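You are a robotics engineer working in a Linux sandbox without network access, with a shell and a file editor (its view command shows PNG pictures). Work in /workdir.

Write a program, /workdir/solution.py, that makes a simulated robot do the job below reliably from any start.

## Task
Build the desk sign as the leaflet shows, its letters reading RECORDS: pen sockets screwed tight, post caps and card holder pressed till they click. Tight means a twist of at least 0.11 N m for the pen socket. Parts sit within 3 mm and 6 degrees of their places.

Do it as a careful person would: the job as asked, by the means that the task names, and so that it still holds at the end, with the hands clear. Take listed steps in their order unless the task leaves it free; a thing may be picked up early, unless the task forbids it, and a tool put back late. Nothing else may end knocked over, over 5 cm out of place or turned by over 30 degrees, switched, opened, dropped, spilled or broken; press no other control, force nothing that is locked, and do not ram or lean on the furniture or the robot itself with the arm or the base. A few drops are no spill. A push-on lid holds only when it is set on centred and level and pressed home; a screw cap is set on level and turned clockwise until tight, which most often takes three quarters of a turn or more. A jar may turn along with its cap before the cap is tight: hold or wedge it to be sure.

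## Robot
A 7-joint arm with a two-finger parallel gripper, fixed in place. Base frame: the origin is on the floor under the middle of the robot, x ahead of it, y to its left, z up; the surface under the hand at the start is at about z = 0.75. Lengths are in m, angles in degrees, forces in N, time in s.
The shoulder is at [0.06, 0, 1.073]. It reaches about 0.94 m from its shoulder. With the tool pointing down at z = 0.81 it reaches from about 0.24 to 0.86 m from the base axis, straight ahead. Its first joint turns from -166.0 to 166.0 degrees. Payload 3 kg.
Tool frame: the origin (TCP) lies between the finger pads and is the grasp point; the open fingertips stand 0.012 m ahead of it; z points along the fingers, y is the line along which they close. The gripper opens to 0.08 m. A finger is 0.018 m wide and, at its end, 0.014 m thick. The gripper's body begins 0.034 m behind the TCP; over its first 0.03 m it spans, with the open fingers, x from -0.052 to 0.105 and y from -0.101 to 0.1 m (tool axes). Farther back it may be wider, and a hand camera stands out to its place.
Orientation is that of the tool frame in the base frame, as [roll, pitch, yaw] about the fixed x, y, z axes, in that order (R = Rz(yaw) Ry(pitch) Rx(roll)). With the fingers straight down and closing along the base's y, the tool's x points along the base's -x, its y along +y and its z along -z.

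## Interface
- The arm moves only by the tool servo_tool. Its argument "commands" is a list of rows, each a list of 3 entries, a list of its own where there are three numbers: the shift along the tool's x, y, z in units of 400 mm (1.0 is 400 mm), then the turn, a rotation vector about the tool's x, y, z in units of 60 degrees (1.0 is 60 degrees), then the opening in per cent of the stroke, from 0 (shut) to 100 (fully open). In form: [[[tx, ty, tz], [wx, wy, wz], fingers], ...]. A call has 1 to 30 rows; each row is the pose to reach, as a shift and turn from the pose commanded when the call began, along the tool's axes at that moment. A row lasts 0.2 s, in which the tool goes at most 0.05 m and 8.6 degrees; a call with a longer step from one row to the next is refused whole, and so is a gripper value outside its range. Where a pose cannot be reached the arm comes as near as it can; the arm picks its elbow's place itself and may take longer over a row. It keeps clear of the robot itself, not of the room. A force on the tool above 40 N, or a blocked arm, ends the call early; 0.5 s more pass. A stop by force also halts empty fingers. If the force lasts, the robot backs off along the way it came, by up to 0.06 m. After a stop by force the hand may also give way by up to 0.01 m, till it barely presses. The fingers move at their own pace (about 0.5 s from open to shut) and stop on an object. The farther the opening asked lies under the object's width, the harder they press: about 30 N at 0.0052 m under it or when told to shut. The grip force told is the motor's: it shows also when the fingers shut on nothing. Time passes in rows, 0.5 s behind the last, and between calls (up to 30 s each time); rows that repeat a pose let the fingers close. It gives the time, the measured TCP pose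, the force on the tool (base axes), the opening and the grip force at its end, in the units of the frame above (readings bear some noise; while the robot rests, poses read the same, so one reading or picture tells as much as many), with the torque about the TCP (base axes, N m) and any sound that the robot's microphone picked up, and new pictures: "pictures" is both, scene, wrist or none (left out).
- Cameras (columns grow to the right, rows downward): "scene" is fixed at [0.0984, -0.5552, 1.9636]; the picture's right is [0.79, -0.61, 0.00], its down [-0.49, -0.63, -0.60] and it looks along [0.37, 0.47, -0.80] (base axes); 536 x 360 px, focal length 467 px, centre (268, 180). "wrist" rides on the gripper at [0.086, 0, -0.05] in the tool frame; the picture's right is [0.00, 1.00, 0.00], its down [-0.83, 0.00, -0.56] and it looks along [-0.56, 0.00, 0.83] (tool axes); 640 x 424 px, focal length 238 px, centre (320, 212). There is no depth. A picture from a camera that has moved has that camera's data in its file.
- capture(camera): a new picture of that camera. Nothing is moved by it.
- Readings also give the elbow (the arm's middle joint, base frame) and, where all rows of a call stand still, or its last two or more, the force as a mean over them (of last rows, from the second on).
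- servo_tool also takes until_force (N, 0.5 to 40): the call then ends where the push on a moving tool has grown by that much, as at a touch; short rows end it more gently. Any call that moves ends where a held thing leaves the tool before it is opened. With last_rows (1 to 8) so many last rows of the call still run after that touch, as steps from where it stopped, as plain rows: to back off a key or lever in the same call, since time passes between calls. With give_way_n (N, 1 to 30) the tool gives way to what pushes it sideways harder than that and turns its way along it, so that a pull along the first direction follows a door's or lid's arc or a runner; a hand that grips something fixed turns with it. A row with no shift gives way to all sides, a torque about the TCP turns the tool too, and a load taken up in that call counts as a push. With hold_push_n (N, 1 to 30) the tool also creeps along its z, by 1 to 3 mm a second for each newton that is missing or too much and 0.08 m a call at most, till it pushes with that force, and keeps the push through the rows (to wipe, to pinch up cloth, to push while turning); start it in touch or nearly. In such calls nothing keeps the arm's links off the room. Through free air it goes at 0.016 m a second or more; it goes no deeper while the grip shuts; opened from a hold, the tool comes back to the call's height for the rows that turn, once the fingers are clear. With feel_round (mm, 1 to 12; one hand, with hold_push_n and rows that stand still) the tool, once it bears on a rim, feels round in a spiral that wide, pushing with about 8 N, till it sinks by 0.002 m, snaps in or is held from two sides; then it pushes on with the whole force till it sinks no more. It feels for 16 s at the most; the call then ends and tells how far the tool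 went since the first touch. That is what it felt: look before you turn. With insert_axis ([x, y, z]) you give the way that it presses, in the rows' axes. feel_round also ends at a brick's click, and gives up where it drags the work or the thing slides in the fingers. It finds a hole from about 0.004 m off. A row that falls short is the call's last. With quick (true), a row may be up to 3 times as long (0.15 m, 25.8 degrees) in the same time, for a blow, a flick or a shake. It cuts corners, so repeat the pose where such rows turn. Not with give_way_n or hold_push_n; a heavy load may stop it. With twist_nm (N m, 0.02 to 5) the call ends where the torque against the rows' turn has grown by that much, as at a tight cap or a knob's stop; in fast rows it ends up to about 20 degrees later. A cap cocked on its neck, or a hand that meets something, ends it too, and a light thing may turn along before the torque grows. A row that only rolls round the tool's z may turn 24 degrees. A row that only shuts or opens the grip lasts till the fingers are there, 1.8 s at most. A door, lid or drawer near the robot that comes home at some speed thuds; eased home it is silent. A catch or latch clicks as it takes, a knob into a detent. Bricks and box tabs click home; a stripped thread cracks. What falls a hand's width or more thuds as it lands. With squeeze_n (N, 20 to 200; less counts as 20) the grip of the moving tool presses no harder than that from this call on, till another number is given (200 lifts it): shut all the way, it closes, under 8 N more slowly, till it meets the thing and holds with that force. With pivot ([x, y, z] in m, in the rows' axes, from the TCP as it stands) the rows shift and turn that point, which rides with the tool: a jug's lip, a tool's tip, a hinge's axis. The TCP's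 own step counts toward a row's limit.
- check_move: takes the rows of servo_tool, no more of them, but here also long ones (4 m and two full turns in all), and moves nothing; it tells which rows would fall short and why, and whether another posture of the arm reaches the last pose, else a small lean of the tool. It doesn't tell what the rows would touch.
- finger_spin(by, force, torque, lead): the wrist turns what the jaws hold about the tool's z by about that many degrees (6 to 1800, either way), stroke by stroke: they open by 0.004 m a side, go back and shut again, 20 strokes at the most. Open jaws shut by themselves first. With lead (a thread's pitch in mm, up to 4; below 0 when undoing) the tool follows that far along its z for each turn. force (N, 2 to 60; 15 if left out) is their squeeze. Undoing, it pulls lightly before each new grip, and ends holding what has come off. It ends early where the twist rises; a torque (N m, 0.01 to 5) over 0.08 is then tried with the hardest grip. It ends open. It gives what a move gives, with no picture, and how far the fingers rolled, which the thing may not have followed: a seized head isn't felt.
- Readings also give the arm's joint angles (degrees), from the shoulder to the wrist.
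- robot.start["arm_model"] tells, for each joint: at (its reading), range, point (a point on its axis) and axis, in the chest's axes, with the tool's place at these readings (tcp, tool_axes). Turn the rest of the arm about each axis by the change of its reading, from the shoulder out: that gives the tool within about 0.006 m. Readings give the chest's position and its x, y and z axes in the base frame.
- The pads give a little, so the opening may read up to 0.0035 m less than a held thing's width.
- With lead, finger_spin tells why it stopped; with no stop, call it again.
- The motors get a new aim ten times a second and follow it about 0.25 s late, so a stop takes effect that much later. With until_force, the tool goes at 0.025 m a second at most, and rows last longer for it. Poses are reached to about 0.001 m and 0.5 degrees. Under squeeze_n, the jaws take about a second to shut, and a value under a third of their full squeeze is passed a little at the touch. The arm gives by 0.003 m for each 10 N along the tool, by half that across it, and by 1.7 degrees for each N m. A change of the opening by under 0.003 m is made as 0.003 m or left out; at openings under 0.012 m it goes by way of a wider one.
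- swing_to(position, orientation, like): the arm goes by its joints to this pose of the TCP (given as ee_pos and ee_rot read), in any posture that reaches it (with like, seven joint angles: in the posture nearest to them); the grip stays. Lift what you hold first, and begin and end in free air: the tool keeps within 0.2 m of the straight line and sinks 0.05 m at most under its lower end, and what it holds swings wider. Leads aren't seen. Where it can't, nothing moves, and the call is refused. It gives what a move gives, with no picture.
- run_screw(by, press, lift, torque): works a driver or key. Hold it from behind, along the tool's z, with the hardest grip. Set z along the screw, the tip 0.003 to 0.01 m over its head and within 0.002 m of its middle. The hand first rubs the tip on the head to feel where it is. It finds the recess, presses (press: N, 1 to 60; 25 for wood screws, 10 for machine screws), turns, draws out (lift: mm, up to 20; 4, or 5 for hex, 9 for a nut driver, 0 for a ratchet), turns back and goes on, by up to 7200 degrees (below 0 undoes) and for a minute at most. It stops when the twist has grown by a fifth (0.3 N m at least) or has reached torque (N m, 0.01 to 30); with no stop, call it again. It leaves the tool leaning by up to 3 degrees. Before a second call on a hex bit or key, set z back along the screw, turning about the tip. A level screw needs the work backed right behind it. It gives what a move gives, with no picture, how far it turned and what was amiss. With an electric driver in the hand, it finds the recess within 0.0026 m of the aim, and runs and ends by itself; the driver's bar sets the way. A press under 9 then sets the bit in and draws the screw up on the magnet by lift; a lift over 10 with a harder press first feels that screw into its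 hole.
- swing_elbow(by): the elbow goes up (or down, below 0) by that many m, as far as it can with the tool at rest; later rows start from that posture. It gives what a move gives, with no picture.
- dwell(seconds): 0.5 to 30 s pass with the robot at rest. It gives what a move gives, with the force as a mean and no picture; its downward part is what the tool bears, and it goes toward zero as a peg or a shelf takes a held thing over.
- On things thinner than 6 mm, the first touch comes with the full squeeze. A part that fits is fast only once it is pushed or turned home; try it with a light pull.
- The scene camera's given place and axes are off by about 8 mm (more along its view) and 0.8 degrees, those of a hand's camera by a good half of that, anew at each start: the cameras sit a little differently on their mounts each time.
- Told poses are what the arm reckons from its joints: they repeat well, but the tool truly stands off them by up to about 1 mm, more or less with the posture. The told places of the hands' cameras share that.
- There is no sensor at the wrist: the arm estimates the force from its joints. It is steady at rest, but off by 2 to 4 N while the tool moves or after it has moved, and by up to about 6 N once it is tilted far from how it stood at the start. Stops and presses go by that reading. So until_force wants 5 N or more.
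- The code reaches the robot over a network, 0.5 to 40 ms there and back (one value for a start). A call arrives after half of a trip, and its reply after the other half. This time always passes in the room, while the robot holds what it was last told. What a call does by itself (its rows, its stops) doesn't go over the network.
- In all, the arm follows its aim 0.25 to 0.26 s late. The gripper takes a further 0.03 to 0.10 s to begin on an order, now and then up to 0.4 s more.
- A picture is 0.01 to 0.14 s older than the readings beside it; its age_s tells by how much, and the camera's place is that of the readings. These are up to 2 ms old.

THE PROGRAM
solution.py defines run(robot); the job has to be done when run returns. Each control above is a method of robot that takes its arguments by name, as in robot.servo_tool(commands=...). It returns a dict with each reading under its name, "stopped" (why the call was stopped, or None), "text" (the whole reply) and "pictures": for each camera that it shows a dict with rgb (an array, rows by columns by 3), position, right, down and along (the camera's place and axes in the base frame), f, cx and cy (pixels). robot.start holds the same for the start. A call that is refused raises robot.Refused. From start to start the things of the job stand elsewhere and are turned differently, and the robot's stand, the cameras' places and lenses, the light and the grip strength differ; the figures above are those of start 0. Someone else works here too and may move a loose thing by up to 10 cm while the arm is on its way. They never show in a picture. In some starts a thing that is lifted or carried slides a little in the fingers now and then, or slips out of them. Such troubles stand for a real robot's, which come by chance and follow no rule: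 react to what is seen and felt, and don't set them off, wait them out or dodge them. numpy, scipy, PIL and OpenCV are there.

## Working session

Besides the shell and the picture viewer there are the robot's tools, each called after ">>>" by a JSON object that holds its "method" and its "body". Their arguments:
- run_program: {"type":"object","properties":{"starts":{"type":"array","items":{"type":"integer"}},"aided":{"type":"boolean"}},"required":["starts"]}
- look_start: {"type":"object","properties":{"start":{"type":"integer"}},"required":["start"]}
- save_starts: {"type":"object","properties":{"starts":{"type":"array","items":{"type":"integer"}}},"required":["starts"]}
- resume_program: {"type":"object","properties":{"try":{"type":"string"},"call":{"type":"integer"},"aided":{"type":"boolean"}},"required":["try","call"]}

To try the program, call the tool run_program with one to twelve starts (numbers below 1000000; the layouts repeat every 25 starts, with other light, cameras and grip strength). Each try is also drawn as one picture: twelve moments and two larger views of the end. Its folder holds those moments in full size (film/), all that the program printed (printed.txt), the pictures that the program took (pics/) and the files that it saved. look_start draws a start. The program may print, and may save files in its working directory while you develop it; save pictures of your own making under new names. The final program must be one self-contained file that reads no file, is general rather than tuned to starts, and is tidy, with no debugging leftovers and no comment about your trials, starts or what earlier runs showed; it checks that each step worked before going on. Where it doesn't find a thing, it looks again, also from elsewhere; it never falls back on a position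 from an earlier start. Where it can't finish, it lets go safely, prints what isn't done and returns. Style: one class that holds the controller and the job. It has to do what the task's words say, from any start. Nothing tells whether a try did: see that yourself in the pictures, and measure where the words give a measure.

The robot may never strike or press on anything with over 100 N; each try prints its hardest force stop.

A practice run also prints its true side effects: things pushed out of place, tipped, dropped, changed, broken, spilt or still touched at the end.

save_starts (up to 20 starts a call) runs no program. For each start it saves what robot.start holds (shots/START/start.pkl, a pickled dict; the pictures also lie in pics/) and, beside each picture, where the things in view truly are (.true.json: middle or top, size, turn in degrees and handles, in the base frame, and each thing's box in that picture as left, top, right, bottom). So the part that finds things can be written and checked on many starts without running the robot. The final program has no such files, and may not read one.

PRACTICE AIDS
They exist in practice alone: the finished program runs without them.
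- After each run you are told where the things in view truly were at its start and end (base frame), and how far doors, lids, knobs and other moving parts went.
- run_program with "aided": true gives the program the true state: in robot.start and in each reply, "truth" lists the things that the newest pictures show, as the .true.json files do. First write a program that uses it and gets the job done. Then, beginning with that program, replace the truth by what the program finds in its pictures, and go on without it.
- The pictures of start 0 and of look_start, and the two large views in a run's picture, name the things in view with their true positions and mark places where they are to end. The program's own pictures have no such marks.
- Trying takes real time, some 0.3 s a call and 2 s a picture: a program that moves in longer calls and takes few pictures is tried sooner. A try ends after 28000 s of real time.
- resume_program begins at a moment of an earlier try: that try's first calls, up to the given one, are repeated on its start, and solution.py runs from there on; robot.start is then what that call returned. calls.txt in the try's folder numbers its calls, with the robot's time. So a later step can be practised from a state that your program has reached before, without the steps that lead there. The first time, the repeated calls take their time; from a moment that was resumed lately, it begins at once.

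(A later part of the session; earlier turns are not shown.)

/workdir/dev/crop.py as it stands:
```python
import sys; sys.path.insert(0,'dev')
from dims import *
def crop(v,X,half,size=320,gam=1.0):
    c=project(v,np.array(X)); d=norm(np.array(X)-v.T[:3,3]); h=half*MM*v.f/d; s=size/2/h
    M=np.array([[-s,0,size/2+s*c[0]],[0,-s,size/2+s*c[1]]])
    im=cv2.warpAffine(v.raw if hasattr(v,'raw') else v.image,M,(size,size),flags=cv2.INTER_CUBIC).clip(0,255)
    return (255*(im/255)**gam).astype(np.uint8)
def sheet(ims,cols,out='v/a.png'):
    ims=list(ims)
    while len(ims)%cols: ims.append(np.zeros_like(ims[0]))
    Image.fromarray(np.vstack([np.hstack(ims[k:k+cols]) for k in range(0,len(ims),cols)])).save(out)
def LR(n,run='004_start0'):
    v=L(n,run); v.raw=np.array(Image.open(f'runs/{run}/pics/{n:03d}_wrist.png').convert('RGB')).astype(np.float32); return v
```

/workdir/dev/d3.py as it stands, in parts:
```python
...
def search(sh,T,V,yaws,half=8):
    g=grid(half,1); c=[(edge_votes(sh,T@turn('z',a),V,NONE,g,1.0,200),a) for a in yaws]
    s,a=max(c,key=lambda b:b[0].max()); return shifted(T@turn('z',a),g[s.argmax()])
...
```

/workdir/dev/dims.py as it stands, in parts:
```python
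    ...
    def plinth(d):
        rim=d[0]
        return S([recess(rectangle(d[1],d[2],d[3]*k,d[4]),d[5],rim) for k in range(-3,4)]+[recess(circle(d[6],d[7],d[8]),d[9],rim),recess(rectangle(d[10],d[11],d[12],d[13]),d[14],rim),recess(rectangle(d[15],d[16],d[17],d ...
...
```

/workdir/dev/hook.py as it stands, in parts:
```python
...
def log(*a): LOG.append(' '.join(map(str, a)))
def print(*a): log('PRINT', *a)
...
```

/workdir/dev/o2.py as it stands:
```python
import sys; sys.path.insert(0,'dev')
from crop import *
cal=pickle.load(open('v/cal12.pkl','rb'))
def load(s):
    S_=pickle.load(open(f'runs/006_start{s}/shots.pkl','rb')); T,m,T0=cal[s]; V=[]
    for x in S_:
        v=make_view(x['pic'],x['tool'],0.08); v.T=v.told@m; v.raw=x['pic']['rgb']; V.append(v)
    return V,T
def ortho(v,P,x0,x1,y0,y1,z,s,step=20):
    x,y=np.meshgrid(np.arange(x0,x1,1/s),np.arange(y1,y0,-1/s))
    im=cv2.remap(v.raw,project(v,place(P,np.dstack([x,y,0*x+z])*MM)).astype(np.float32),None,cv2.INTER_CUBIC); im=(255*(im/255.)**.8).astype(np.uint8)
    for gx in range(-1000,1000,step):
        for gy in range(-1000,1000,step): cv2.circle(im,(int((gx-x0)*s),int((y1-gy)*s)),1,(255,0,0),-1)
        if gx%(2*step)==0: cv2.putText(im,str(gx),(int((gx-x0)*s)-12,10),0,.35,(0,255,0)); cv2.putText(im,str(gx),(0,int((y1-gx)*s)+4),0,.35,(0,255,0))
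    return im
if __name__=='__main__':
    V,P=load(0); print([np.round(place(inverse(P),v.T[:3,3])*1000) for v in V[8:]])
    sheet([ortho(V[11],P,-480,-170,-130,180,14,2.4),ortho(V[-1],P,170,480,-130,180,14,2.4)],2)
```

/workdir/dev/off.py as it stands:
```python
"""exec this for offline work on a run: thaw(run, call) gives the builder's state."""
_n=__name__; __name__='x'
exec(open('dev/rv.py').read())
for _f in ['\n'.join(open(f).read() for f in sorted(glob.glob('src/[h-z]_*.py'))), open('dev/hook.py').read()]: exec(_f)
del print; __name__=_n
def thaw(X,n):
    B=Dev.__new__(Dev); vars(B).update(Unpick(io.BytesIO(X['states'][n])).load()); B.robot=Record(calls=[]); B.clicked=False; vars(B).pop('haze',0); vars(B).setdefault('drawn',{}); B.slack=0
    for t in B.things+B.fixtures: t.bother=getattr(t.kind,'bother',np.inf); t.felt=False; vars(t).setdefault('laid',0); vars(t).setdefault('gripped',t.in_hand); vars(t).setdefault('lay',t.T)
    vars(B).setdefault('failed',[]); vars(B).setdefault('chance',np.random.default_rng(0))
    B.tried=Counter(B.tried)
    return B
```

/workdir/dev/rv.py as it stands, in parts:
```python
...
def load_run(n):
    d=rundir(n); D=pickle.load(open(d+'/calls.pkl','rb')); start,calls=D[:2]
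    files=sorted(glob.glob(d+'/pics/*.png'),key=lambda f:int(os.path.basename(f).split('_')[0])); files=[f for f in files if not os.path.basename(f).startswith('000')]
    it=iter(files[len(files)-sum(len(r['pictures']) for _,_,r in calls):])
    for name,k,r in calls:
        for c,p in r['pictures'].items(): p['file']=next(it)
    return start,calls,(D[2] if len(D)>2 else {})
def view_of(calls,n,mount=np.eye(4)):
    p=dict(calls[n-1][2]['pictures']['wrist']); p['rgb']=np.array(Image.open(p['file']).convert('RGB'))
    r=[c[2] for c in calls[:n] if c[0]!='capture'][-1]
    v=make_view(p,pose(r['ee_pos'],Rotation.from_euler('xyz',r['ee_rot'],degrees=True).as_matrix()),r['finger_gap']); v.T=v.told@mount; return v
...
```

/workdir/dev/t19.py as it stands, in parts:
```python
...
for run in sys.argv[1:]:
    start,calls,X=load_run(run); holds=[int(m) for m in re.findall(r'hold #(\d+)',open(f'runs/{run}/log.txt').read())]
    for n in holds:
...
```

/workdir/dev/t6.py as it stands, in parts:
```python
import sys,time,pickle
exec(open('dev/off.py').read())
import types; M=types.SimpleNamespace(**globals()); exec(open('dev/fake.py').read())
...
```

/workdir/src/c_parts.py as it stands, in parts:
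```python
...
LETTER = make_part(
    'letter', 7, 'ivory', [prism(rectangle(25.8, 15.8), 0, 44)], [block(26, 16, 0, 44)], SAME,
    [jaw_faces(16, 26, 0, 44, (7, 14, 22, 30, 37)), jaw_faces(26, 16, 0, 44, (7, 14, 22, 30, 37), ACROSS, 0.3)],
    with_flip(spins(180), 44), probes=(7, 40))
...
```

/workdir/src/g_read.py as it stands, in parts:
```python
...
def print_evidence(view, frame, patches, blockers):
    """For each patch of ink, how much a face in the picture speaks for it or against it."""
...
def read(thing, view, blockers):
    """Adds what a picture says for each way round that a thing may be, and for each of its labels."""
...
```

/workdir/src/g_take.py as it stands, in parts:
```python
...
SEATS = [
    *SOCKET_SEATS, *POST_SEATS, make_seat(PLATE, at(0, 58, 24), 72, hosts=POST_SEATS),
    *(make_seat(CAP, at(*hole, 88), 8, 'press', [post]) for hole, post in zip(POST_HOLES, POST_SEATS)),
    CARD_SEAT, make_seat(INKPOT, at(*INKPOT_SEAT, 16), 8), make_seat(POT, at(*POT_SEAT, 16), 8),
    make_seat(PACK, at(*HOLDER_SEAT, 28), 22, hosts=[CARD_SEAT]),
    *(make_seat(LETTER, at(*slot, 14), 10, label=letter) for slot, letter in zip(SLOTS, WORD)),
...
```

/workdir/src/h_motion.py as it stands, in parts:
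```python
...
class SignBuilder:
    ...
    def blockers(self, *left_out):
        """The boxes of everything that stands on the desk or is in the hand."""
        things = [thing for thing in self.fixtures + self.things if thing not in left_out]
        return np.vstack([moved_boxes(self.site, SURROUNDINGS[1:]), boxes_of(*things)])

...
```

```bash
cd /workdir && cat dev/rv.py | head -60; sed -n 1,217p src/d_vision.py
```

```text
"""rv.py RUN [half=mm] N N ... : the pictures of those calls, cut round the fitted thing, with the fit drawn."""
import sys,pickle,glob,os
for f in sorted(glob.glob('src/[a-g]_*.py')): exec(compile(open(f).read(),f,'exec'))
from PIL import Image
KIND={k.name:k for k in PARTS}
def rundir(n): 
    g=glob.glob(f'runs/{n}*' if '_' not in n else f'runs/{n}'); return g[0]
def load_run(n):
    d=rundir(n); D=pickle.load(open(d+'/calls.pkl','rb')); start,calls=D[:2]
    files=sorted(glob.glob(d+'/pics/*.png'),key=lambda f:int(os.path.basename(f).split('_')[0])); files=[f for f in files if not os.path.basename(f).startswith('000')]
    it=iter(files[len(files)-sum(len(r['pictures']) for _,_,r in calls):])
    for name,k,r in calls:
        for c,p in r['pictures'].items(): p['file']=next(it)
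    return start,calls,(D[2] if len(D)>2 else {})
def view_of(calls,n,mount=np.eye(4)):
    p=dict(calls[n-1][2]['pictures']['wrist']); p['rgb']=np.array(Image.open(p['file']).convert('RGB'))
    r=[c[2] for c in calls[:n] if c[0]!='capture'][-1]
    v=make_view(p,pose(r['ee_pos'],Rotation.from_euler('xyz',r['ee_rot'],degrees=True).as_matrix()),r['finger_gap']); v.T=v.told@mount; return v
def crop(v,X,half,size=320,gam=.8):
    c=project(v,np.array(X)); d=norm(np.array(X)-v.T[:3,3]); h=half*MM*v.f/d; s=size/2/h
    M=np.array([[-s,0,size/2+s*c[0]],[0,-s,size/2+s*c[1]]])
    im=cv2.warpAffine(v.rgb,M,(size,size),flags=cv2.INTER_CUBIC).clip(0,255)
    return (255*(im/255)**gam).astype(np.uint8),M
def dots(im,M,sh,T,v,col=(255,0,255),blockers=NO_BOXES):
    for p in edges_in_view(sh,T,v,blockers).pixels: cv2.circle(im,tuple(np.round(M@[*p,1]).astype(int).tolist()),1 if len(im)>330 else 0,col,-1)
def sheet(ims,cols,out='v/a.png'):
    ims=list(ims)
    while len(ims)%cols: ims.append(np.zeros_like(ims[0]))
    Image.fromarray(np.vstack([np.hstack(ims[k:k+cols]) for k in range(0,len(ims),cols)])).save(out)
if __name__=='__main__':
    start,calls,X=load_run(sys.argv[1]); a=sys.argv[2:]; o=dict(x.split('=') for x in a if '=' in x); ims=[]
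    size=int(o.get('size',320))
    for n in [int(x) for x in a if '=' not in x]:
        n=next(k for k in range(n,len(calls)+1) if 'wrist' in calls[k-1][2]['pictures'])
        v=view_of(calls,n,X.get('mount',np.eye(4))); tr=[t for t in X.get('trace',[]) if t[0]==n]
        if o.get('full'): im=np.ascontiguousarray(v.rgb[::-1,::-1]); M=np.array([[-1,0,639],[0,-1,423.]])
        else: im,M=crop(v,place(tr[0][2],KIND[tr[0][1]].centre) if tr and tr[0][1] in KIND else v.tool[:3,3],float(o.get('half',50)),size)
        for _,name,T in tr*int(o.get('dots',1)): dots(im,M,KIND.get(name,PLINTH),T,v,(255,0,255) if name in KIND else (0,255,0))
        cv2.putText(im,str(n),(2,12),0,.45,(0,255,255)); ims.append(im)
    sheet(ims,min(len(ims),int(o.get('cols',2 if o.get('full') else 1280//size))))

# ---------------------------------------------------------------- pictures

# How far a fit may go from where it starts: shifts (mm) and turns (degrees), by x, y and z.
FREE, FLAT = (5, 5, 5, 10, 10, 10), (5, 5, 0.01, 0.01, 0.01, 10)


def make_view(picture, tool=None, gap=0.0):
    """A picture, as brightness and two hues, with its camera's told pose; the hand's goes by the tool's."""
    axes = np.array([picture['right'], picture['down'], picture['along']]).T
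    told = pose(picture['position'], Rotation.from_matrix(axes).as_matrix()) if tool is None else tool @ CAMERA
    rgb = cv2.GaussianBlur(picture['rgb'].astype(np.float32), (0, 0), 0.7)
    hues = -np.diff(np.log(rgb + 20), axis=2)
    fingers = NO_BOXES if tool is None else moved_boxes(tool, finger_boxes(gap))
    return Record(rgb=picture['rgb'], image=np.dstack([1.7 * rgb.mean(2), 90 * hues]), told=told, T=told, tool=tool,
                  f=picture['f'], centre=np.array([picture['cx'], picture['cy']]) - 0.5, fingers=fingers,
                  gains=np.ones(3), maps={})


def project(view, points):
    """Pixels of the points; those behind the camera land far outside the picture."""
    c = (points - view.T[:3, 3]) @ view.T[:3, :3]
    return np.where(c[..., 2:] > 0.01, c[..., :2] / np.maximum(c[..., 2:], 0.01) * view.f + view.centre, -999)


def in_frame(view, pixels, border=3):
    h, w = view.image.shape[:2]
    return ((pixels > border) & (pixels < np.array([w, h]) - 1 - border)).all(-1)


def sample(image, pixels):
    """The image at a two-dimensional array of pixels."""
    return cv2.remap(image, pixels.astype(np.float32), None, cv2.INTER_LINEAR)


def in_sight(view, points, blockers):
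    eye = view.T[:3, 3]
    return (in_frame(view, project(view, points)) & ~hidden(eye, points, view.fingers, 0.5 * MM)
            & ~hidden(eye, points, blockers, -0.5 * MM))


def edges_in_view(shape, T, view, blockers, most=None):
    """The shape's edge points that show, with their pixels and normals in the picture.

    Bright is the side of the normal on which an edge is brighter, where that is known, and
    inward the side on which the shape lies, where the edge is part of its outline.
    """
    rows = shape.edges
    sight = place(inverse(T), view.T[:3, 3]) - rows[:, :3]
    facing = ((rows[:, 6:9] * sight).sum(1) > 0).astype(int) + ((rows[:, 9:12] * sight).sum(1) > 0)
    keep = np.flatnonzero((facing >= rows[:, 12]) & (facing <= rows[:, 13]))
    if most and len(keep) > most:
        keep = keep[np.linspace(0, len(keep) - 1, most).astype(int)]
    X, whole = place(T, rows[keep, :3]), len(keep)
    shows = in_sight(view, X, blockers)
    if shape.hides_itself:
        shows &= ~hidden(view.T[:3, 3], X, moved_boxes(T, shape.boxes), -0.7 * MM)
    rows, facing, X = rows[keep[shows]], facing[keep[shows]], X[shows]
    steps = np.array([0 * X, rows[:, 3:6], rows[:, 14:17], -rows[:, 6:9] - rows[:, 9:12]])
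    pixels, along, bright, inward = project(view, X + MM * steps @ T[:3, :3].T)
    normal = unit(along - pixels)[:, ::-1] * [-1, 1]
    bright, inward = (np.sign(((side - pixels) * normal).sum(1)) for side in (bright, inward))
    return Record(X=X, pixels=pixels, normal=normal, bright=bright, inward=inward * (facing == 1),
                  share=len(X) / max(whole, 1))


def seek_edges(view, edges, reach):
    """For each point, how far along its normal the picture has an edge, and how clear it is."""
    steps = np.arange(-reach - 2, reach + 3)
    line = edges.pixels[:, None] + steps[:, None] * edges.normal[:, None]
    aside = edges.normal[:, None, ::-1] * [1, -1]
    before, on, after = (sample(view.image, line + k * aside) for k in (-1, 0, 1))
    profile = (before + on + after) / 3
    across, along = (profile[:, 2:] - profile[:, :-2]) / 2, (after - before)[:, 2:-2] / 2
    strength = norm(across) * (across[..., 0] * edges.bright[:, None] >= 0)
    left, mid, right = strength[:, :-2], strength[:, 1:-1], strength[:, 2:]
    square = np.maximum(mid ** 2 - 3 * norm(along) ** 2, 0)
    clear = square / (square + 4.0 ** 2) * (mid >= left) * (mid > right)
    best = (clear * mid ** 0.25 * np.exp(-0.5 * (steps[2:-2] / reach) ** 2)).argmax(1)
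    left, mid, right, clear = (a[np.arange(len(best)), best] for a in (left, mid, right, clear))
    offset = best - reach + np.clip(0.5 * (right - left) / np.maximum(2 * mid - left - right, 1e-6), -1, 1)
    return offset, clear


def edge_equations(shape, T, view, blockers, reach):
    """Misfits (pixels) of the shape's edges, how each grows as its point moves, and weights."""
    edges = edges_in_view(shape, T, view, blockers, 400)
    if not len(edges.X):
        return edges.X, edges.X, np.zeros(0), np.zeros(0)
    offset, clear = seek_edges(view, edges, reach)
    c = place(inverse(view.T), edges.X)
    rate = view.f / c[:, 2:] * np.c_[edges.normal, -(edges.normal * c[:, :2]).sum(1) / c[:, 2]]
    return edges.X, rate @ view.T[:3, :3].T, offset, clear / (1 + (offset / (0.35 * reach)) ** 2)


def fit(shape, T, views, blockers, leeway, reaches=(4, 3, 3, 2, 2, 2), axes=np.eye(3), barred=np.zeros(3)):
    """Moves the pose T, but not along barred, till the shape's edges lie on those of the pictures.

    Gives the pose, and the share of the edge points that found their edge.
    """
    hold = np.kron(np.eye(2), axes) / (np.array(leeway) * np.repeat([MM, np.radians(1)], 3))
    hold = np.c_[hold, np.r_[0, 0, 0, 1e4 * shape.round * T[:3, 2]], np.r_[1e6 * barred, 0, 0, 0]]
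    hold, gone, match = hold @ hold.T, np.zeros(6), 0.0
    for reach in reaches:
        centre = place(T, shape.pivot)
        found = [edge_equations(shape, T, view, blockers, reach) for view in views]
        if sum(len(X) for X, _, _, _ in found) < 8:
            return T, 0.0
        X, rate, offset, weight = (np.concatenate(part) for part in zip(*found))
        J = np.c_[rate, np.cross(X - centre, rate)]
        twist = np.linalg.solve(J.T * weight @ J + hold, J.T @ (weight * offset) - hold @ gone)
        T, gone, match = nudged(T, twist, centre), gone + twist, np.mean(np.minimum(1.5 * weight, 1))
    return T, match


def sighted(shape, T, view, blockers, doubt, turning, axes=np.eye(3)):
    """The pose T as one picture corrects it, and the share of the edges that match.

    A picture tells well in which direction a thing is, but not how far. That is settled by how
    much T is in doubt along each of the axes (mm).
    """
    sight = (place(T, shape.pivot) - view.T[:3, 3]) @ axes
    barred = axes @ unit(sight / np.square(doubt))
    return fit(shape, T, [view], blockers, (4, 4, 4, *turning), (5, 4, 3, 2, 2), axes, barred)


def fit_mount(shape, T, views):
    """The pose of a shape on the desk and the camera's true place on the hand, fitted to it and to the open fingers."""
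    in_hand = [Record(**{**vars(view), 'T': CAMERA, 'fingers': NO_BOXES}) for view in views]
    fingers = best_start(OPEN_FINGERS, SAME, in_hand, NO_BOXES, grid(15, 1, range(-15, 16)), 50)[0]
    mount, freedom = inverse(fingers @ CAMERA) @ CAMERA, np.eye(12)[:, [0, 1, 5, 6, 7, 8, 9, 10, 11]]
    for view in views:
        view.T = view.told @ mount
    T = best_start(shape, [T], views[:1], NO_BOXES, grid(20, 1), 200)[0]
    own_views = [(OPEN_FINGERS, SAME[0], view) for view in in_hand]
    for reach in (8, 7, 6, 5, 4, 4, 3, 3, 2, 2, 2, 2):
        H, g = np.diag(np.tile(np.repeat([10 * MM, np.radians(1.0)], 3) ** -2.0, 2)), np.zeros(12)
        for what, where, view in [(shape, T, view) for view in views] + own_views:
            view.T = (view.told if what is shape else CAMERA) @ mount
            X, rate, offset, weight = edge_equations(what, where, view, NO_BOXES, reach)
            own, moves = rate @ view.T[:3, :3], rate * (what is shape)
            J = np.c_[moves, np.cross(X - T[:3, 3], moves), -own, -np.cross(place(inverse(view.T), X), own)]
            H, g = H + J.T * weight @ J, g + J.T @ (weight * offset)
        twist = freedom @ np.linalg.solve(freedom.T @ H @ freedom, freedom.T @ g)
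        T, mount = nudged(T, twist[:6], T[:3, 3]), mount @ nudged(np.eye(4), twist[6:], np.zeros(3))
    for view in views:
        view.T = view.told @ mount
    return T, mount


def ramp(x, low, high):
    return np.clip((x - low) / (high - low), 0, 1)


WOOD = np.array([170.0, 138.0, 94.0])   # the colours are scaled so that the trays have this one,
DESK_SHADE = 55                         # or less where the desk would then be brighter than this
PAINTS = {                              # of log(red / green), log(green / blue) and brightness
    'brass': lambda a, b, y: ramp(b - 1.5 * a, 0.22, 0.42) * ramp(b, 0.35, 0.55) * ramp(a, -0.1, -0.02),
    'orange': lambda a, b, y: ramp(a, 0.52, 0.68) * ramp(b / np.maximum(a, 0.1), 0.4, 0.55),
    'red': lambda a, b, y: ramp(a - b, 0.2, 0.5) * ramp(b, -0.15, -0.03),
    'violet': lambda a, b, y: ramp(a - 2 * b, 0.15, 0.45) * ramp(a + 0.1 * b, 0.02, 0.12) * ramp(b, 0.12, 0),
    'blue': lambda a, b, y: ramp(b, -0.15, -0.35) * ramp(a, 0.25, 0.1),
    'teal': lambda a, b, y: ramp(a, -0.08, -0.22) * ramp(b, -0.3, -0.15),
    'mint': lambda a, b, y: ramp(b - a, 0.15, 0.25) * ramp(a, 0.02, -0.05) * ramp(b, 0.04, 0.12),
    'ivory': lambda a, b, y: ramp(a + b, 0.45, 0.3) * ramp(b, -0.08, 0.0) * ramp(a, -0.12, -0.05) * ramp(y, 58, 88),
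    'grey': lambda a, b, y: ramp(a + b, 0.35, 0.18) * ramp(a + b, -0.45, -0.3) * ramp(y, 40, 65),
    'steel': lambda a, b, y: ramp(a + b, 0.45, 0.25) * ramp(a + b, -0.5, -0.3) * ramp(y, 50, 80)}


def paint(view, colour):
    """At each pixel, how like the colour it is, from 0 to 255."""
    if colour not in view.maps:
        rgb = cv2.GaussianBlur(view.rgb.astype(np.float32), (0, 0), 0.8) * view.gains.astype(np.float32)
        rgb = np.minimum(rgb, np.float32(255 * view.gains.min()))
        a, b = -np.diff(np.log(rgb + 8), axis=2).transpose(2, 0, 1)
        like = (255 * PAINTS[colour](a, b, rgb.mean(2))).astype(np.uint8)
        view.maps[colour] = cv2.morphologyEx(like, cv2.MORPH_CLOSE, np.ones((5, 5), np.uint8))
    return view.maps[colour]


def edge_field(view):
    """At each pixel, how clear an edge is and its doubled angle, as a vector."""
    if 'edges' not in view.maps:
        gx, gy = (cv2.Sobel(view.image, -1, 1 - k, k, scale=1 / 8) for k in (0, 1))
        xx, yy, xy = (cv2.GaussianBlur((a * b).sum(-1), (0, 0), 0.8) for a, b in ((gx, gx), (gy, gy), (gx, gy)))
        field = np.dstack([xx - yy, 2 * xy]) / (xx + yy + 7.0 ** 2)[..., None]
        view.maps['edges'] = cv2.GaussianBlur(field, (0, 0), 0.8)
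    return view.maps['edges']


def votes(shape, T, views, blockers, shifts, most=70, by_colour=True):
    """For each shift of T, how well the shape's edges and its colour meet those of the pictures."""
    total, count = np.zeros(len(shifts)), 0.2 * most
    for view in views:
        edges = edges_in_view(shape, T, view, blockers, most)
        if len(edges.X):
            c = np.float32(place(inverse(view.T), edges.X)) + np.float32(shifts @ view.T[:3, :3])[:, None]
            pixels, (u, v) = c[..., :2] / c[..., 2:] * view.f + view.centre, edges.normal.T
            total += sample(edge_field(view), pixels).reshape(len(shifts), -1) @ np.c_[u * u - v * v, 2 * u * v].ravel()
            count += len(edges.X)
            if by_colour and hasattr(shape, 'colour'):
                like, step = paint(view, shape.colour), 2.5 * edges.normal
                total += (sample(like, pixels + step) / 255 - sample(like, pixels - step) / 255) @ edges.inward
    return total / count


def grid(half, step, heights=(0,)):
    """Shifts up to half (mm) either way, at some heights."""
    line = np.arange(-int(half / step), int(half / step) + 1) * step
    return np.array(list(itertools.product(line, line, heights))) * MM


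def best_start(shape, poses, views, blockers, shifts, most=70, by_colour=True):
    """The one of the poses, shifted, that the pictures vote for, and its vote."""
    tallies = np.array([votes(shape, T, views, blockers, shifts, most, by_colour) for T in poses])
    k, j = np.unravel_index(tallies.argmax(), tallies.shape)
    return shifted(poses[k], shifts[j]), tallies[k, j]
```

```bash
cd /workdir && grep -n "letter O" -A28 runs/041_start146/log.txt | head -80; tail -12 runs/041_start146/log.txt; ls runs/041_start146 runs/041_start146/pics | head -20
```

```text
293:STEP #487 14 letter O
294:  TAKE #487 letter O (-415.6 -72.2 8.0 | 0.0 -0.0 -179.5) tool (-415.6 -72.2 53.0 | 180.0 0.0 0.5) open 22 cost 0.9 home cpu 62
295-   refit #490 letter 0.96 (-414.9 -72.3 8.0 | 0.0 -0.0 179.7) [0.6 -0.1 0.0 | -0.0 -0.0 -0.8] [4.6 3.7]
296-     #492 servo_ until_for=9 z 52.6 F [-1.0, -0.2, -1.1] gap 30.2  
297-   refit #493 letter 0.86 (-414.7 -72.3 8.0 | 0.0 -0.0 179.7) [0.3 0.0 0.0 | 0.0 0.0 -0.0] [6.3 5.4]
298-  OVER #495
299-     #499 servo_ until_for=9 z 82.3 F [-1.3, -0.4, -0.2] gap 15.0  
300-   hold #501 0.97 [0.1 0.2 -0.2 | 0.5 1.3 -0.0]
301-   follow #501 plinth 0.54 [-0.5 0.3 0.0 | -0.0 0.0 -0.1]
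302-   seat [0.2 0.1 0.0 | -0.0 0.0 -0.0]
303-     #504 servo_ until_for=7 z 59.0 F [-0.4, 0.7, 1.7] gap 15.0 row 13: touch 
304-   inserted #504 [0.1 0.0 0.4 | -0.0 -0.0 -0.1]
305-   follow #507 plinth 0.60 [-0.1 -0.0 0.0 | -0.0 0.0 -0.1]
306-   refit #507 letter 0.86 (0.7 -62.7 14.0 | -0.0 0.0 -1.7) [0.7 0.2 0.0 | -0.0 0.0 -0.8] [9.7 8.6]
307-   misfit 0.24
308-STEP #507 15 letter R
309-  TAKE #507 letter R (-356.0 -72.8 8.0 | -0.0 0.0 1.2) tool (-356.0 -72.8 45.0 | 180.0 0.0 1.2) open 22 cost 0.6 home cpu 63
310-   refit #511 letter 0.92 (-354.9 -71.8 8.0 | -0.0 0.0 -0.3) [1.1 1.0 0.0 | -0.0 -0.0 -1.5] [3.5 0.4]
311-     #513 servo_ until_for=9 z 45.0 F [-1.0, 0.7, 0.0] gap 30.1  
312-   refit #514 letter 0.83 (-355.0 -72.2 8.0 | -0.0 0.0 -0.1) [-0.1 -0.4 -0.0 | 0.0 -0.0 0.1] [4.8 0.7]
313-  OVER #516
314-     #519 servo_ until_for=9 z 75.2 F [1.0, 0.7, 0.5] gap 16.0  
315-   hold #520 0.87 [0.2 0.3 -0.0 | -0.0 -0.9 -0.0]
316-   follow #520 plinth 0.58 [0.8 0.4 -0.0 | 0.0 -0.0 -0.0]
317-   seat [0.4 -0.1 0.0 | -0.0 -0.0 0.0]
318-     #523 servo_ until_for=7 z 51.4 F [-1.3, 0.9, 0.6] gap 16.0 row 13: touch 
319-   inserted #523 [0.0 0.3 0.3 | -0.1 -0.3 0.1]
320-   follow #526 plinth 0.66 [0.2 0.0 -0.0 | 0.0 -0.0 0.1]
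321-   refit #526 letter 1.00 (41.7 -62.8 14.0 | -0.0 0.0 -1.5) [0.7 0.2 0.0 | -0.0 0.0 -0.6] [5.9 1.1]
322-   misfit 0.23
   misfit 0.22
   LEAN #656 blue pen [ 0.4 -0.3]
   misfit 0.36
   follow #663 plinth 0.60 [0.4 -1.6 0.0 | -0.0 -0.0 0.3]
  SLIDE #663 tray (327.5 -86.4 -0.0 | 0.0 -0.0 -0.9) by [ -3. 104.   0.] tool (325.3 -224.3 16.0 | -180.0 -15.0 -90.9) cost 7.4
     #667 servo_ until_for=9 z 15.9 F [-2.2, 0.8, 1.8] gap 79.5  
     #668 servo_ until_for=12 z 16.6 F [-1.4, 1.1, 1.3] gap 79.5 row 22: touch 
     #669 servo_ until_for=12 z 16.4 F [-5.8, 0.5, 5.6] gap 79.5  
     #670 servo_ until_for=12 z 16.0 F [-4.8, -0.8, 3.6] gap 79.5  
   follow #673 tray 0.89 [4.4 -5.6 -0.0 | 0.0 -0.0 -0.8]
PRINT the sign is built
calls 675 cpu 74
runs/041_start146:
calls.pkl
calls.txt
film
film.png
log.txt
pics
printed.txt
solution.py

runs/041_start146/pics:
000_scene.json
000_scene.png
000_wrist.json
000_wrist.png
003_wrist.json
003_wrist.png
006_wrist.json
006_wrist.png
009_wrist.json
```

```bash
cd /workdir && cp -r src /tmp/src_041 && cat > /tmp/lo.py <<'EOF'
exec(open('dev/off.py').read())
import re
for run in sorted(os.listdir('runs')):
    if not run.startswith('041'): continue
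    start,calls,X=load_run(run)
    L=open(f'runs/{run}/log.txt').read().splitlines()
    k=max(i for i,l in enumerate(L) if 'LEAN' in l)
    n=int(re.search(r'#(\d+)',next(l for l in L[k:] if 'follow' in l and 'plinth' in l)).group(1))
    caps=[i+1 for i,c in enumerate(calls[:n]) if c[0]=='capture'][-3:]
    B=thaw(X,max(X['states'])); B.plinth.T=[t[2] for t in X['trace'] if t[1]=='plinth' and t[0]==n][-1]
    views=[view_of(calls,c,X['mount']) for c in caps]
    for s,t in B.seated.items(): t.T=B.plinth.T@s.T
    out=[]
    for s in SEATS:
        if s.kind is LETTER:
            t=B.seated[s]; bl=B.blockers(t)
            fr,pa=LETTER.prints[0]; e=sum(print_evidence(v,t.T@fr,pa,bl) for v in views)
            fr,pa=LETTER.prints[1]; e2=sum(print_evidence(v,t.T@fr,pa,bl) for v in views)
            j=LETTER.labels.index(s.label)
            out.append('%s %.2f/%.2f (%.2f/%.2f)'%(s.label,e[j],np.delete(e,j).max(),e2[j],np.delete(e2,j).max()))
    print(run[-3:],' | '.join(out))
EOF
OMP_NUM_THREADS=1 python /tmp/lo.py
```

```text
134 R 0.50/-0.15 (3.87/0.91) | E 0.45/-0.13 (4.20/0.14) | C 0.45/-0.01 (4.79/2.25) | O 0.59/0.16 (4.91/4.26) | R 0.31/-0.25 (5.17/1.21) | D 0.56/0.23 (4.62/3.45) | S 0.41/-0.09 (2.94/0.29)
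135 R 0.42/-0.17 (3.28/0.93) | E 0.28/-0.16 (4.79/0.12) | C 0.39/-0.00 (5.28/2.16) | O 0.50/0.14 (5.41/3.80) | R 0.70/-0.23 (4.53/1.31) | D 0.50/0.21 (5.02/3.60) | S 0.29/-0.15 (3.83/0.30)
138 R 0.43/-0.13 (3.83/1.00) | E 0.29/-0.15 (4.62/0.15) | C 0.34/-0.06 (4.77/2.53) | O 0.49/0.10 (4.99/3.71) | R 0.66/-0.21 (5.31/1.14) | D 0.47/0.20 (3.66/3.19) | S 0.27/-0.16 (4.06/0.26)
143 R 0.22/-0.12 (2.40/0.48) | E 0.10/-0.18 (4.66/-0.01) | C 0.06/-0.07 (4.27/1.69) | O 0.23/0.04 (4.34/2.90) | R 0.37/-0.22 (3.72/0.91) | D 0.26/0.08 (3.88/3.57) | S 0.02/-0.17 (3.22/0.20)
144 R 0.54/-0.19 (3.49/1.09) | E 0.49/-0.14 (4.14/0.19) | C 0.48/0.07 (5.33/2.48) | O 0.68/0.20 (5.04/3.76) | R 0.80/-0.21 (5.19/1.10) | D 0.59/0.25 (3.92/2.96) | S 0.48/-0.14 (3.58/0.21)
145 R 0.24/-0.16 (3.36/0.91) | E 0.21/-0.17 (3.54/0.21) | C 0.25/-0.07 (4.46/2.03) | O 0.47/0.09 (3.54/3.40) | R 0.23/-0.26 (3.41/1.24) | D 0.39/0.09 (3.35/2.40) | S 0.37/-0.10 (3.85/0.32)
146 R 0.18/-0.18 (3.95/0.76) | E 0.13/-0.13 (4.46/0.17) | C 0.12/-0.13 (4.51/2.41) | O -0.33/-0.31 (5.04/4.30) | R 0.51/-0.24 (4.75/1.15) | D 0.28/0.02 (3.92/3.05) | S 0.23/-0.15 (3.23/0.30)
147 R 0.29/-0.14 (3.42/0.79) | E 0.13/-0.16 (4.18/0.06) | C 0.12/-0.07 (6.18/2.21) | O 0.31/0.06 (4.78/3.17) | R 0.16/-0.22 (4.40/0.95) | D 0.31/0.12 (3.89/3.40) | S 0.17/-0.15 (4.24/0.22)
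148 R 0.28/-0.15 (2.74/0.57) | E 0.18/-0.17 (3.45/0.16) | C 0.31/-0.07 (3.87/1.93) | O 0.38/0.01 (4.12/3.51) | R 0.49/-0.23 (3.74/0.98) | D 0.29/0.07 (3.37/2.47) | S 0.20/-0.14 (3.22/0.26)
149 R 0.50/-0.16 (4.50/0.89) | E 0.38/-0.16 (4.55/0.13) | C 0.41/0.02 (5.18/2.73) | O 0.58/0.15 (5.24/4.23) | R 0.55/-0.22 (5.22/1.05) | D 0.54/0.22 (4.11/3.13) | S 0.42/-0.12 (4.02/0.30)
151 R 0.34/-0.15 (3.42/0.77) | E 0.22/-0.13 (5.01/0.07) | C 0.21/-0.00 (4.88/2.34) | O 0.34/-0.01 (4.69/3.65) | R 0.54/-0.19 (3.87/1.06) | D 0.27/0.09 (3.53/3.00) | S 0.19/-0.16 (3.55/0.28)
152 R 0.45/-0.15 (3.39/1.10) | E 0.36/-0.15 (3.66/0.24) | C 0.46/-0.00 (4.30/2.38) | O 0.59/0.16 (4.63/3.93) | R 0.33/-0.23 (3.54/1.18) | D 0.60/0.15 (3.26/2.34) | S 0.46/-0.04 (3.84/0.28)
```

```bash
cd /workdir && grep -n "PRINT\|STEP\|TAKE\|FORGET\|FOUND\|SEEK\|SLIDE" runs/041_start134/log.txt | sed -n 25,110p | cut -c1-190
```

```text
91:STEP #210 1 pen socket  
92:  TAKE #210 pen socket   (-400.0 -218.4 -0.0 | 0.0 -0.0 -135.0) tool (-400.0 -218.4 32.0 | 180.0 0.0 90.0) open 28 cost 0.2 home cpu 51
109:STEP #236 2 post  
110:  TAKE #236 post   (-361.6 64.1 8.0 | 0.0 0.0 0.9) tool (-361.6 64.1 69.0 | -180.0 0.0 0.9) open 24 cost 0.1 home cpu 52
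128:STEP #258 3 post  
129:  TAKE #258 post   (-416.7 63.7 8.0 | 0.0 0.0 0.3) tool (-416.7 63.7 69.0 | -180.0 0.0 0.3) open 24 cost 0.1 home cpu 52
143:STEP #277 4 name plate  
144:  TAKE #277 name plate   (-322.1 116.6 8.0 | 0.0 0.0 0.5) tool (-301.1 116.8 42.0 | -180.0 0.0 0.5) open 11 cost 0.3 home cpu 53
161:STEP #297 5 post cap  
162:  TAKE #297 post cap   (-287.7 64.9 14.0 | -0.0 -0.0 125.0) tool (-287.7 64.9 29.0 | -180.0 -0.0 35.0) open 31 cost 1.0 home cpu 54
175:STEP #317 6 post cap  
176:  SLIDE #317 post cap (-436.0 164.4 -0.0 | -0.0 -0.0 85.9) by [60. -4.  0.] tool (-439.9 168.3 27.9 | -180.0 15.0 -45.0) cost 7.6
182:STEP #328 6 post cap  
183:  TAKE #328 post cap   (-376.2 160.7 -0.0 | -0.0 0.0 85.2) tool (-376.2 160.7 15.0 | -180.0 -0.0 -94.8) open 31 cost 1.0 home cpu 58
196:STEP #347 7 card holder  
197:  TAKE #355 card holder None (218.3 -170.6 14.0 | 0.0 0.0 99.2) tool (207.5 -172.3 50.0 | 180.0 0.0 9.2) open 56 cost 3.7 home cpu 60
211:STEP #376 8 inkpot  
212:  TAKE #389 inkpot None (214.2 -109.2 14.0 | 0.0 0.0 173.0) tool (214.2 -109.2 54.0 | -180.0 -0.0 -97.0) open 36 cost 1.9 home cpu 61
230:STEP #408 9 clip pot  
231:  TAKE #408 clip pot   (398.0 -157.4 14.0 | 0.0 0.0 90.4) tool (398.0 -157.4 42.0 | 180.0 0.0 -14.6) open 42 cost 0.7 home cpu 62
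237:  FORGET #417 clip pot (362.0 -148.7 107.6 | 0.2 0.4 92.4)
238:PRINT the clip pot slipped out
239:STEP #419 9 clip pot  
243:  FOUND #428 clip pot 0.82 (390.0 -140.9 14.0 | -0.0 -0.0 90.0)
244:  SEEK #428 clip pot 1 -> 0
245:  TAKE #428 clip pot   (390.0 -140.9 14.0 | -0.0 -0.0 90.0) tool (390.0 -140.9 42.0 | -180.0 -0.0 -15.0) open 42 cost 0.7 home cpu 64
259:STEP #446 10 card pack  
260:  TAKE #446 card pack   (261.9 -18.7 18.0 | 0.0 -0.0 0.3) tool (261.9 -18.7 60.0 | 180.0 -15.0 -179.7) open 18 cost 0.9 home cpu 65
275:STEP #464 11 letter R
276:  TAKE #464 letter R (-350.9 -71.1 8.0 | 0.0 0.0 0.5) tool (-350.9 -71.1 45.0 | 180.0 0.0 -89.5) open 32 cost 0.6 home cpu 65
282:  FORGET #474 letter (-343.3 -71.3 107.4 | 0.0 0.3 0.3)
283:PRINT the letter slipped out
284:STEP #476 11 letter R
288:  FOUND #484 letter 0.91 (-375.5 -113.9 22.0 | 90.0 0.0 144.8)
289:  SEEK #484 letter 1 -> 0
293:  FORGET #492 letter (-249.4 157.4 8.0 | 90.0 0.0 165.1)
294:PRINT no letter reads R
295:STEP #494 11 letter R
299:  FOUND #501 letter 0.83 (-249.1 157.5 8.0 | 90.0 0.0 165.7)
300:  SEEK #501 letter 1 -> 0
304:  TAKE #510 letter R (-350.3 -77.6 22.0 | 90.0 -0.0 -34.9) tool (-370.9 -107.1 32.4 | -180.0 30.0 -124.9) open 32 cost 9.0 aside cpu 70
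313:STEP #526 11 letter R
314:  TAKE #526 letter R (-399.7 -220.0 0.0 | -0.0 -0.0 75.1) tool (-399.7 -220.0 37.0 | -180.0 -0.0 -14.9) open 32 cost 0.7 home cpu 71
328:STEP #544 12 letter E
329:  TAKE #544 letter E (-325.2 -5.2 8.0 | -0.0 0.0 -0.1) tool (-325.2 -5.2 45.0 | 180.0 0.0 -0.1) open 22 cost 2.7 home cpu 71
343:STEP #562 13 letter C
344:  TAKE #562 letter C (-235.3 -70.3 8.0 | -0.0 0.0 -0.3) tool (-235.3 -70.3 49.0 | 180.0 0.0 -0.3) open 22 cost 1.2 home cpu 72
358:STEP #580 14 letter O
359:  TAKE #580 letter O (-415.1 -70.2 8.0 | -0.0 0.0 0.8) tool (-415.1 -70.2 53.0 | 180.0 0.0 0.8) open 22 cost 1.1 home cpu 72
373:STEP #598 15 letter R
377:  SLIDE #607 letter (-249.5 157.7 8.0 | 90.0 0.0 165.0) by [-39. -10.  -0.] tool (-247.9 167.9 30.4 | -180.0 20.0 -90.0) cost 20.3
383:PRINT no letter reads R
384:STEP #620 15 letter R
388:  FORGET #629 letter (-287.9 146.2 8.0 | 90.0 0.0 164.9)
389:PRINT no letter reads R
390:STEP #631 15 letter R
394:  FOUND #637 letter 0.86 (-287.9 146.4 8.0 | 90.0 0.0 165.1)
395:  SEEK #637 letter 1 -> 0
399:  TAKE #648 letter None (-288.3 146.1 8.0 | 90.0 0.0 164.7) tool (-284.6 159.6 16.0 | -180.0 0.0 -105.3) open 32 cost 12.2 aside cpu 80
408:PRINT no letter reads R
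409:STEP #669 15 letter R
413:  FORGET #679 letter (-127.9 -130.9 8.0 | 90.0 0.0 158.2)
414:PRINT no letter reads R
415:STEP #681 15 letter R
419:  FOUND #688 letter 0.88 (-127.7 -130.6 8.0 | 90.0 0.0 158.5)
420:  SEEK #688 letter 1 -> 0
424:  TAKE #698 letter None (-128.0 -130.7 8.0 | 90.0 0.0 158.2) tool (-119.8 -110.3 20.0 | -180.0 0.0 -111.8) open 32 cost 15.6 aside cpu 87
433:PRINT no letter reads R
434:STEP #717 15 letter R
438:  FORGET #726 letter (122.0 -116.0 8.0 | 90.0 0.0 -178.5)
439:PRINT no letter reads R
440:STEP #728 15 letter R
444:  FOUND #735 letter 0.56 (209.8 164.6 12.1 | 91.1 3.6 175.4)
445:  SEEK #735 letter 1 -> 0
449:  FORGET #743 letter (218.7 174.8 12.1 | 91.1 3.6 178.4)
450:PRINT no letter reads R
451:STEP #745 15 letter R
458:  FOUND #785 letter 0.88 (119.2 -112.0 4.4 | 45.1 -0.6 -179.8)
459:  SEEK #785 letter 1 -> 0
460:  TAKE #785 letter R (119.2 -112.0 4.4 | 45.1 -0.6 -179.8) tool (119.3 -95.4 23.8 | 179.4 -15.1 -89.6) open 32 cost 7.4 aside cpu 110
471:STEP #806 15 letter R
472:  TAKE #806 letter R (-402.4 -219.4 -0.0 | -0.0 -0.0 60.2) tool (-402.4 -219.4 37.0 | 180.0 -0.0 60.2) open 22 cost 1.0 home cpu 111
488:STEP #827 16 letter D
489:  TAKE #827 letter D (-385.3 -5.2 8.0 | 0.0 0.0 1.4) tool (-385.3 -5.2 45.0 | -180.0 0.0 1.4) open 22 cost 2.7 home cpu 111
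503:STEP #846 17 letter S
504:  TAKE #846 letter S (-297.3 -144.0 -0.0 | -0.0 0.0 152.0) tool (-300.1 -142.6 41.6 | -180.0 -15.0 -28.0) open 22 cost 2.0 home cpu 112
```

```bash
cd /workdir && OMP_NUM_THREADS=1 python /tmp/o2.py; grep -n "PRINT\|STEP\|TAKE\|FORGET\|FOUND\|SEEK\|SLIDE" runs/041_start138/log.txt | sed -n 35,80p | cut -c1-190
```

```text
[502, 512, 519, 525, 531, 541, 545, 553, 562, 566, 572, 581, 586, 594, 604, 609, 615, 627, 631, 641, 650, 654, 664, 673, 676, 686, 695, 699, 708, 717, 720, 730, 740, 744, 753, 763, 765, 774, 784, 787]
joints [-102.  -22.  136.  147.   43.   22.  -72.] tool (-234.6 -189.8 54.2 | 179.9 -0.0 -22.1) [0.445 0.195 0.804]
[[-164.  -99. -164.    6. -164.  -33. -209.]
 [ 164.   99.  164.  174.  164.  179.  119.]]
seat (-39.5 -60.6 103.6 | -180.0 -0.0 179.7) (array([[4.90433328e-03, 1.58537234e+01, 3.22805717e-03, 1.34688820e+02,
        1.13150065e-03, 2.94627888e+01, 9.01966383e+01]]), array([23.4627888]))
0 False h 104 cl -7 miss 0.000 room 18.4 [-96. -18. 129. 148.  35.  24. -66.] arm 138
1 True h 104 cl -7 miss 0.000 room -71.1 [-154.  -18.  155.  134.   15.   30. -280.] arm 138
8 False h 134 cl 20 miss 0.001 room 18.6 [-96. -17. 129. 148.  35.  25. -66.] arm 138
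9 True h 134 cl 20 miss 0.001 room -76.4 [-143.  -20.  144.  134.   22.   32. -285.] arm 138
16 False h 164 cl 20 miss 0.021 room 18.6 [-95. -17. 128. 148.  34.  25. -66.] arm 138
17 True h 164 cl 20 miss 0.021 room -18.5 [ -80.   57.   85.  129.  -65.   67. -228.] arm 138
24 False h 194 cl 20 miss 0.066 room 19.2 [-93. -16. 126. 149.  32.  25. -64.] arm 138
25 True h 194 cl 20 miss 0.066 room -19.3 [ -82.   57.   90.  128.  -63.   71. -228.] arm 138
32 False h 254 cl 20 miss 0.053 room 19.1 [-94. -16. 126. 149.  32.  25. -64.] arm 138
33 True h 254 cl 20 miss 0.053 room -17.2 [ -82.   68.  100.  125.  -66.   85. -226.] arm 138
40 False h 344 cl 20 miss 0.016 room 19.0 [-94. -16. 127. 149.  33.  25. -64.] arm 138
41 True h 344 cl 20 miss 0.016 room -16.1 [ -78.   73.  112.  117.  -64.  100. -225.] arm 138
48 False h 200 cl 20 miss 0.009 room 18.9 [-95. -17. 127. 149.  33.  25. -65.] arm 138
49 True h 200 cl 20 miss 0.009 room -18.2 [ -82.   61.   92.  128.  -65.   74. -227.] arm 138
56 False h 200 cl 14 miss 0.009 room 18.9 [-95. -17. 127. 149.  33.  25. -65.] arm 138
57 True h 200 cl 14 miss 0.009 room -18.2 [ -82.   61.   92.  128.  -65.   74. -227.] arm 138
64 False h 200 cl 20 miss 0.006 room 18.1 [-97. -19. 131. 148.  37.  24. -67.] arm 138
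65 True h 200 cl 20 miss 0.006 room -18.3 [ -82.   61.   92.  128.  -65.   74. -227.] arm 138
72 False h 200 cl 20 miss 0.005 room 18.8 [-95. -17. 128. 149.  34.  25. -65.] arm 138
73 True h 200 cl 20 miss 0.005 room -17.6 [ -82.   63.   92.  127.  -67.   76. -227.] arm 138
80 False h 200 cl 14 miss 0.005 room 18.8 [-95. -17. 128. 149.  34.  25. -65.] arm 138
81 True h 200 cl 14 miss 0.005 room -17.6 [ -82.   63.   92.  127.  -67.   76. -227.] arm 138
82 False h 300 cl 14 miss 0.008 room 18.9 [-95. -17. 127. 149.  33.  25. -65.] arm 138
83 True h 300 cl 14 miss 0.008 room -16.9 [ -81.   70.  106.  121.  -64.   93. -226.] arm 138
front (0.0 -200.0 250.0 | -180.0 0.0 -90.0) (array([[-6.02674551e+00, -2.44730516e+01,  6.91714554e-03,
         1.55155662e+02,  7.30798377e-03,  4.93177065e+01,
        -6.09024282e+00]]), array([18.84433789]))
0 False h 250 cl 20 miss 0.029 room 19.1 [-94. -16. 126. 149.  32.  25. -64.] arm 178
1 True h 250 cl 20 miss 0.029 room -103.1 [-101.   92.  112.  148.  -72.  103. -312.] arm 178
8 False h 280 cl 20 miss 0.018 room 19.0 [-94. -16. 127. 149.  32.  25. -64.] arm 177
9 True h 280 cl 20 miss 0.018 room -101.5 [ -99.   98.  113.  147.  -75.  109. -311.] arm 177
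16 False h 310 cl 20 miss 0.013 room 19.0 [-94. -16. 127. 149.  33.  25. -64.] arm 177
17 True h 310 cl 20 miss 0.013 room -100.2 [ -96.  105.  114.  147.  -77.  115. -309.] arm 177
24 False h 340 cl 20 miss 0.010 room 19.0 [-94. -16. 127. 149.  33.  25. -65.] arm 177
25 True h 340 cl 20 miss 0.010 room -99.0 [ -93.  111.  116.  147.  -80.  122. -308.] arm 144
32 False h 400 cl 20 miss 0.081 room 19.2 [-93. -16. 126. 149.  32.  25. -64.] arm 179
33 True h 400 cl 20 miss 0.081 room -97.5 [ -85.  123.  121.  146.  -85.  134. -306.] arm 87
40 False h 490 cl 20 miss 0.066 room 19.1 [-94. -16. 126. 149.  32.  25. -64.] arm 178
41 True h 490 cl 20 miss 0.066 room -97.6 [ -68.  140.  135.  146.  -95.  153. -307.] arm 19
48 False h 200 cl 20 miss 0.009 room 17.5 [-129.   31.  123.  156.  -36.   47.   17.] arm 175
49 True h 200 cl 20 miss 0.009 room -107.1 [-103.   78.  123.  141.  -56.  100. -316.] arm 175
56 False h 200 cl 20 miss 0.009 room 17.5 [-129.   31.  123.  156.  -36.   47.   17.] arm 175
57 True h 200 cl 20 miss 0.009 room -106.3 [-106.   81.  112.  148.  -67.   93. -315.] arm 175
64 False h 200 cl 20 miss 0.006 room 17.5 [-129.   31.  123.  156.  -36.   47.   17.] arm 167
65 True h 200 cl 20 miss 0.006 room -106.7 [-105.   80.  117.  145.  -62.   96. -316.] arm 167
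72 False h 200 cl 20 miss 0.005 room 17.7 [-128.   32.  122.  156.  -37.   48.   18.] arm 175
73 True h 200 cl 20 miss 0.005 room -106.7 [-103.   79.  123.  140.  -57.  101. -316.] arm 175
80 False h 200 cl 20 miss 0.005 room 17.7 [-128.   32.  122.  156.  -37.   48.   18.] arm 175
81 True h 200 cl 20 miss 0.005 room -106.0 [-106.   82.  112.  148.  -67.   94. -315.] arm 175
82 False h 300 cl 20 miss 0.008 room 18.9 [-95. -17. 127. 149.  33.  25. -65.] arm 176
83 True h 300 cl 20 miss 0.008 room -100.7 [ -97.  102.  114.  147.  -76.  113. -310.] arm 176
219:STEP #408 9 clip pot  
220:  TAKE #408 clip pot   (314.5 -201.0 14.0 | -0.0 -0.0 90.1) tool (314.5 -201.0 42.0 | -180.0 0.0 -74.9) open 42 cost 0.7 home cpu 70
234:STEP #429 10 card pack  
235:  TAKE #429 card pack   (260.6 -19.0 18.0 | -0.0 -0.0 0.1) tool (260.6 -19.0 60.0 | -180.0 -15.0 -179.9) open 18 cost 0.9 home cpu 70
250:STEP #449 11 letter R
251:  TAKE #449 letter R (-355.1 -69.9 8.0 | 0.0 0.0 -0.1) tool (-355.1 -69.9 45.0 | 180.0 0.0 -90.1) open 32 cost 0.5 home cpu 71
265:STEP #468 12 letter E
266:  TAKE #468 letter E (-323.0 156.4 -0.0 | 0.0 0.0 -98.7) tool (-323.0 156.4 37.0 | -180.0 0.0 -98.7) open 22 cost 2.5 home cpu 72
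280:STEP #488 13 letter C
281:  TAKE #488 letter C (-235.7 -189.2 -0.0 | -0.0 0.0 157.9) tool (-235.7 -189.2 41.0 | -180.0 -0.0 -22.1) open 22 cost 1.7 home cpu 72
286:PRINT the arm has no clear way there
287:PRINT the arm has no clear way there
288:STEP #497 13 letter C
290:PRINT the arm has no clear way there
291:PRINT the arm has no clear way there
292:STEP #498 13 letter C
294:PRINT the arm has no clear way there
295:PRINT the arm has no clear way there
296:STEP #499 13 letter C
298:PRINT the arm has no clear way there
299:PRINT the arm has no clear way there
300:STEP #500 13 letter C
302:PRINT the arm has no clear way there
303:PRINT the arm has no clear way there
304:STEP #501 13 letter C
306:PRINT the arm has no clear way there
307:PRINT the arm has no clear way there
308:STEP #502 13 letter C
310:PRINT the arm has no clear way there
316:STEP #512 13 letter C
317:  TAKE #512 letter C (-399.5 -220.1 0.0 | -0.0 0.0 164.3) tool (-399.5 -220.1 41.0 | -180.0 -0.0 -15.7) open 22 cost 1.1 home cpu 187
331:STEP #531 14 letter O
332:  TAKE #531 letter O (-415.0 -69.8 8.0 | 0.0 0.0 -0.5) tool (-415.0 -69.8 53.0 | -180.0 0.0 -0.5) open 22 cost 0.9 home cpu 188
348:STEP #553 15 letter R
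349:  TAKE #553 letter R (-265.2 -4.9 8.0 | 0.0 0.0 1.3) tool (-265.2 -4.9 45.0 | -180.0 0.0 1.3) open 22 cost 0.6 home cpu 189
363:STEP #572 16 letter D
364:  TAKE #572 letter D (-385.0 -4.6 8.0 | 0.0 0.0 0.9) tool (-385.0 -4.6 38.0 | -180.0 0.0 0.9) open 22 cost 2.4 home cpu 189
380:STEP #594 17 letter S
381:  TAKE #594 letter S (-295.1 -69.9 8.0 | 0.0 0.0 0.1) tool (-292.0 -69.9 49.6 | 180.0 -15.0 -179.9) open 22 cost 2.2 home cpu 190
395:STEP #615 18 red pen  
396:  TAKE #615 red pen None (425.8 -19.5 18.0 | 0.0 -1.5 0.1) tool (423.0 -19.5 122.0 | 180.0 1.5 -179.9) open 16 cost 0.7 home cpu 191
414:STEP #641 18 red pen  
416:  TAKE #641 red pen None (76.5 -7.5 38.0 | -1.3 2.6 -0.3) tool (81.1 -5.1 141.9 | -179.9 2.9 29.7) open 16 cost 0.7 home cpu 196
433:STEP #664 18 red pen  
435:  TAKE #664 red pen None (77.4 -7.9 38.1 | -2.5 -1.7 -0.3) tool (74.3 -3.5 141.9 | -179.7 -3.0 -60.3) open 16 cost 0.7 home cpu 198
452:STEP #686 18 red pen  
```

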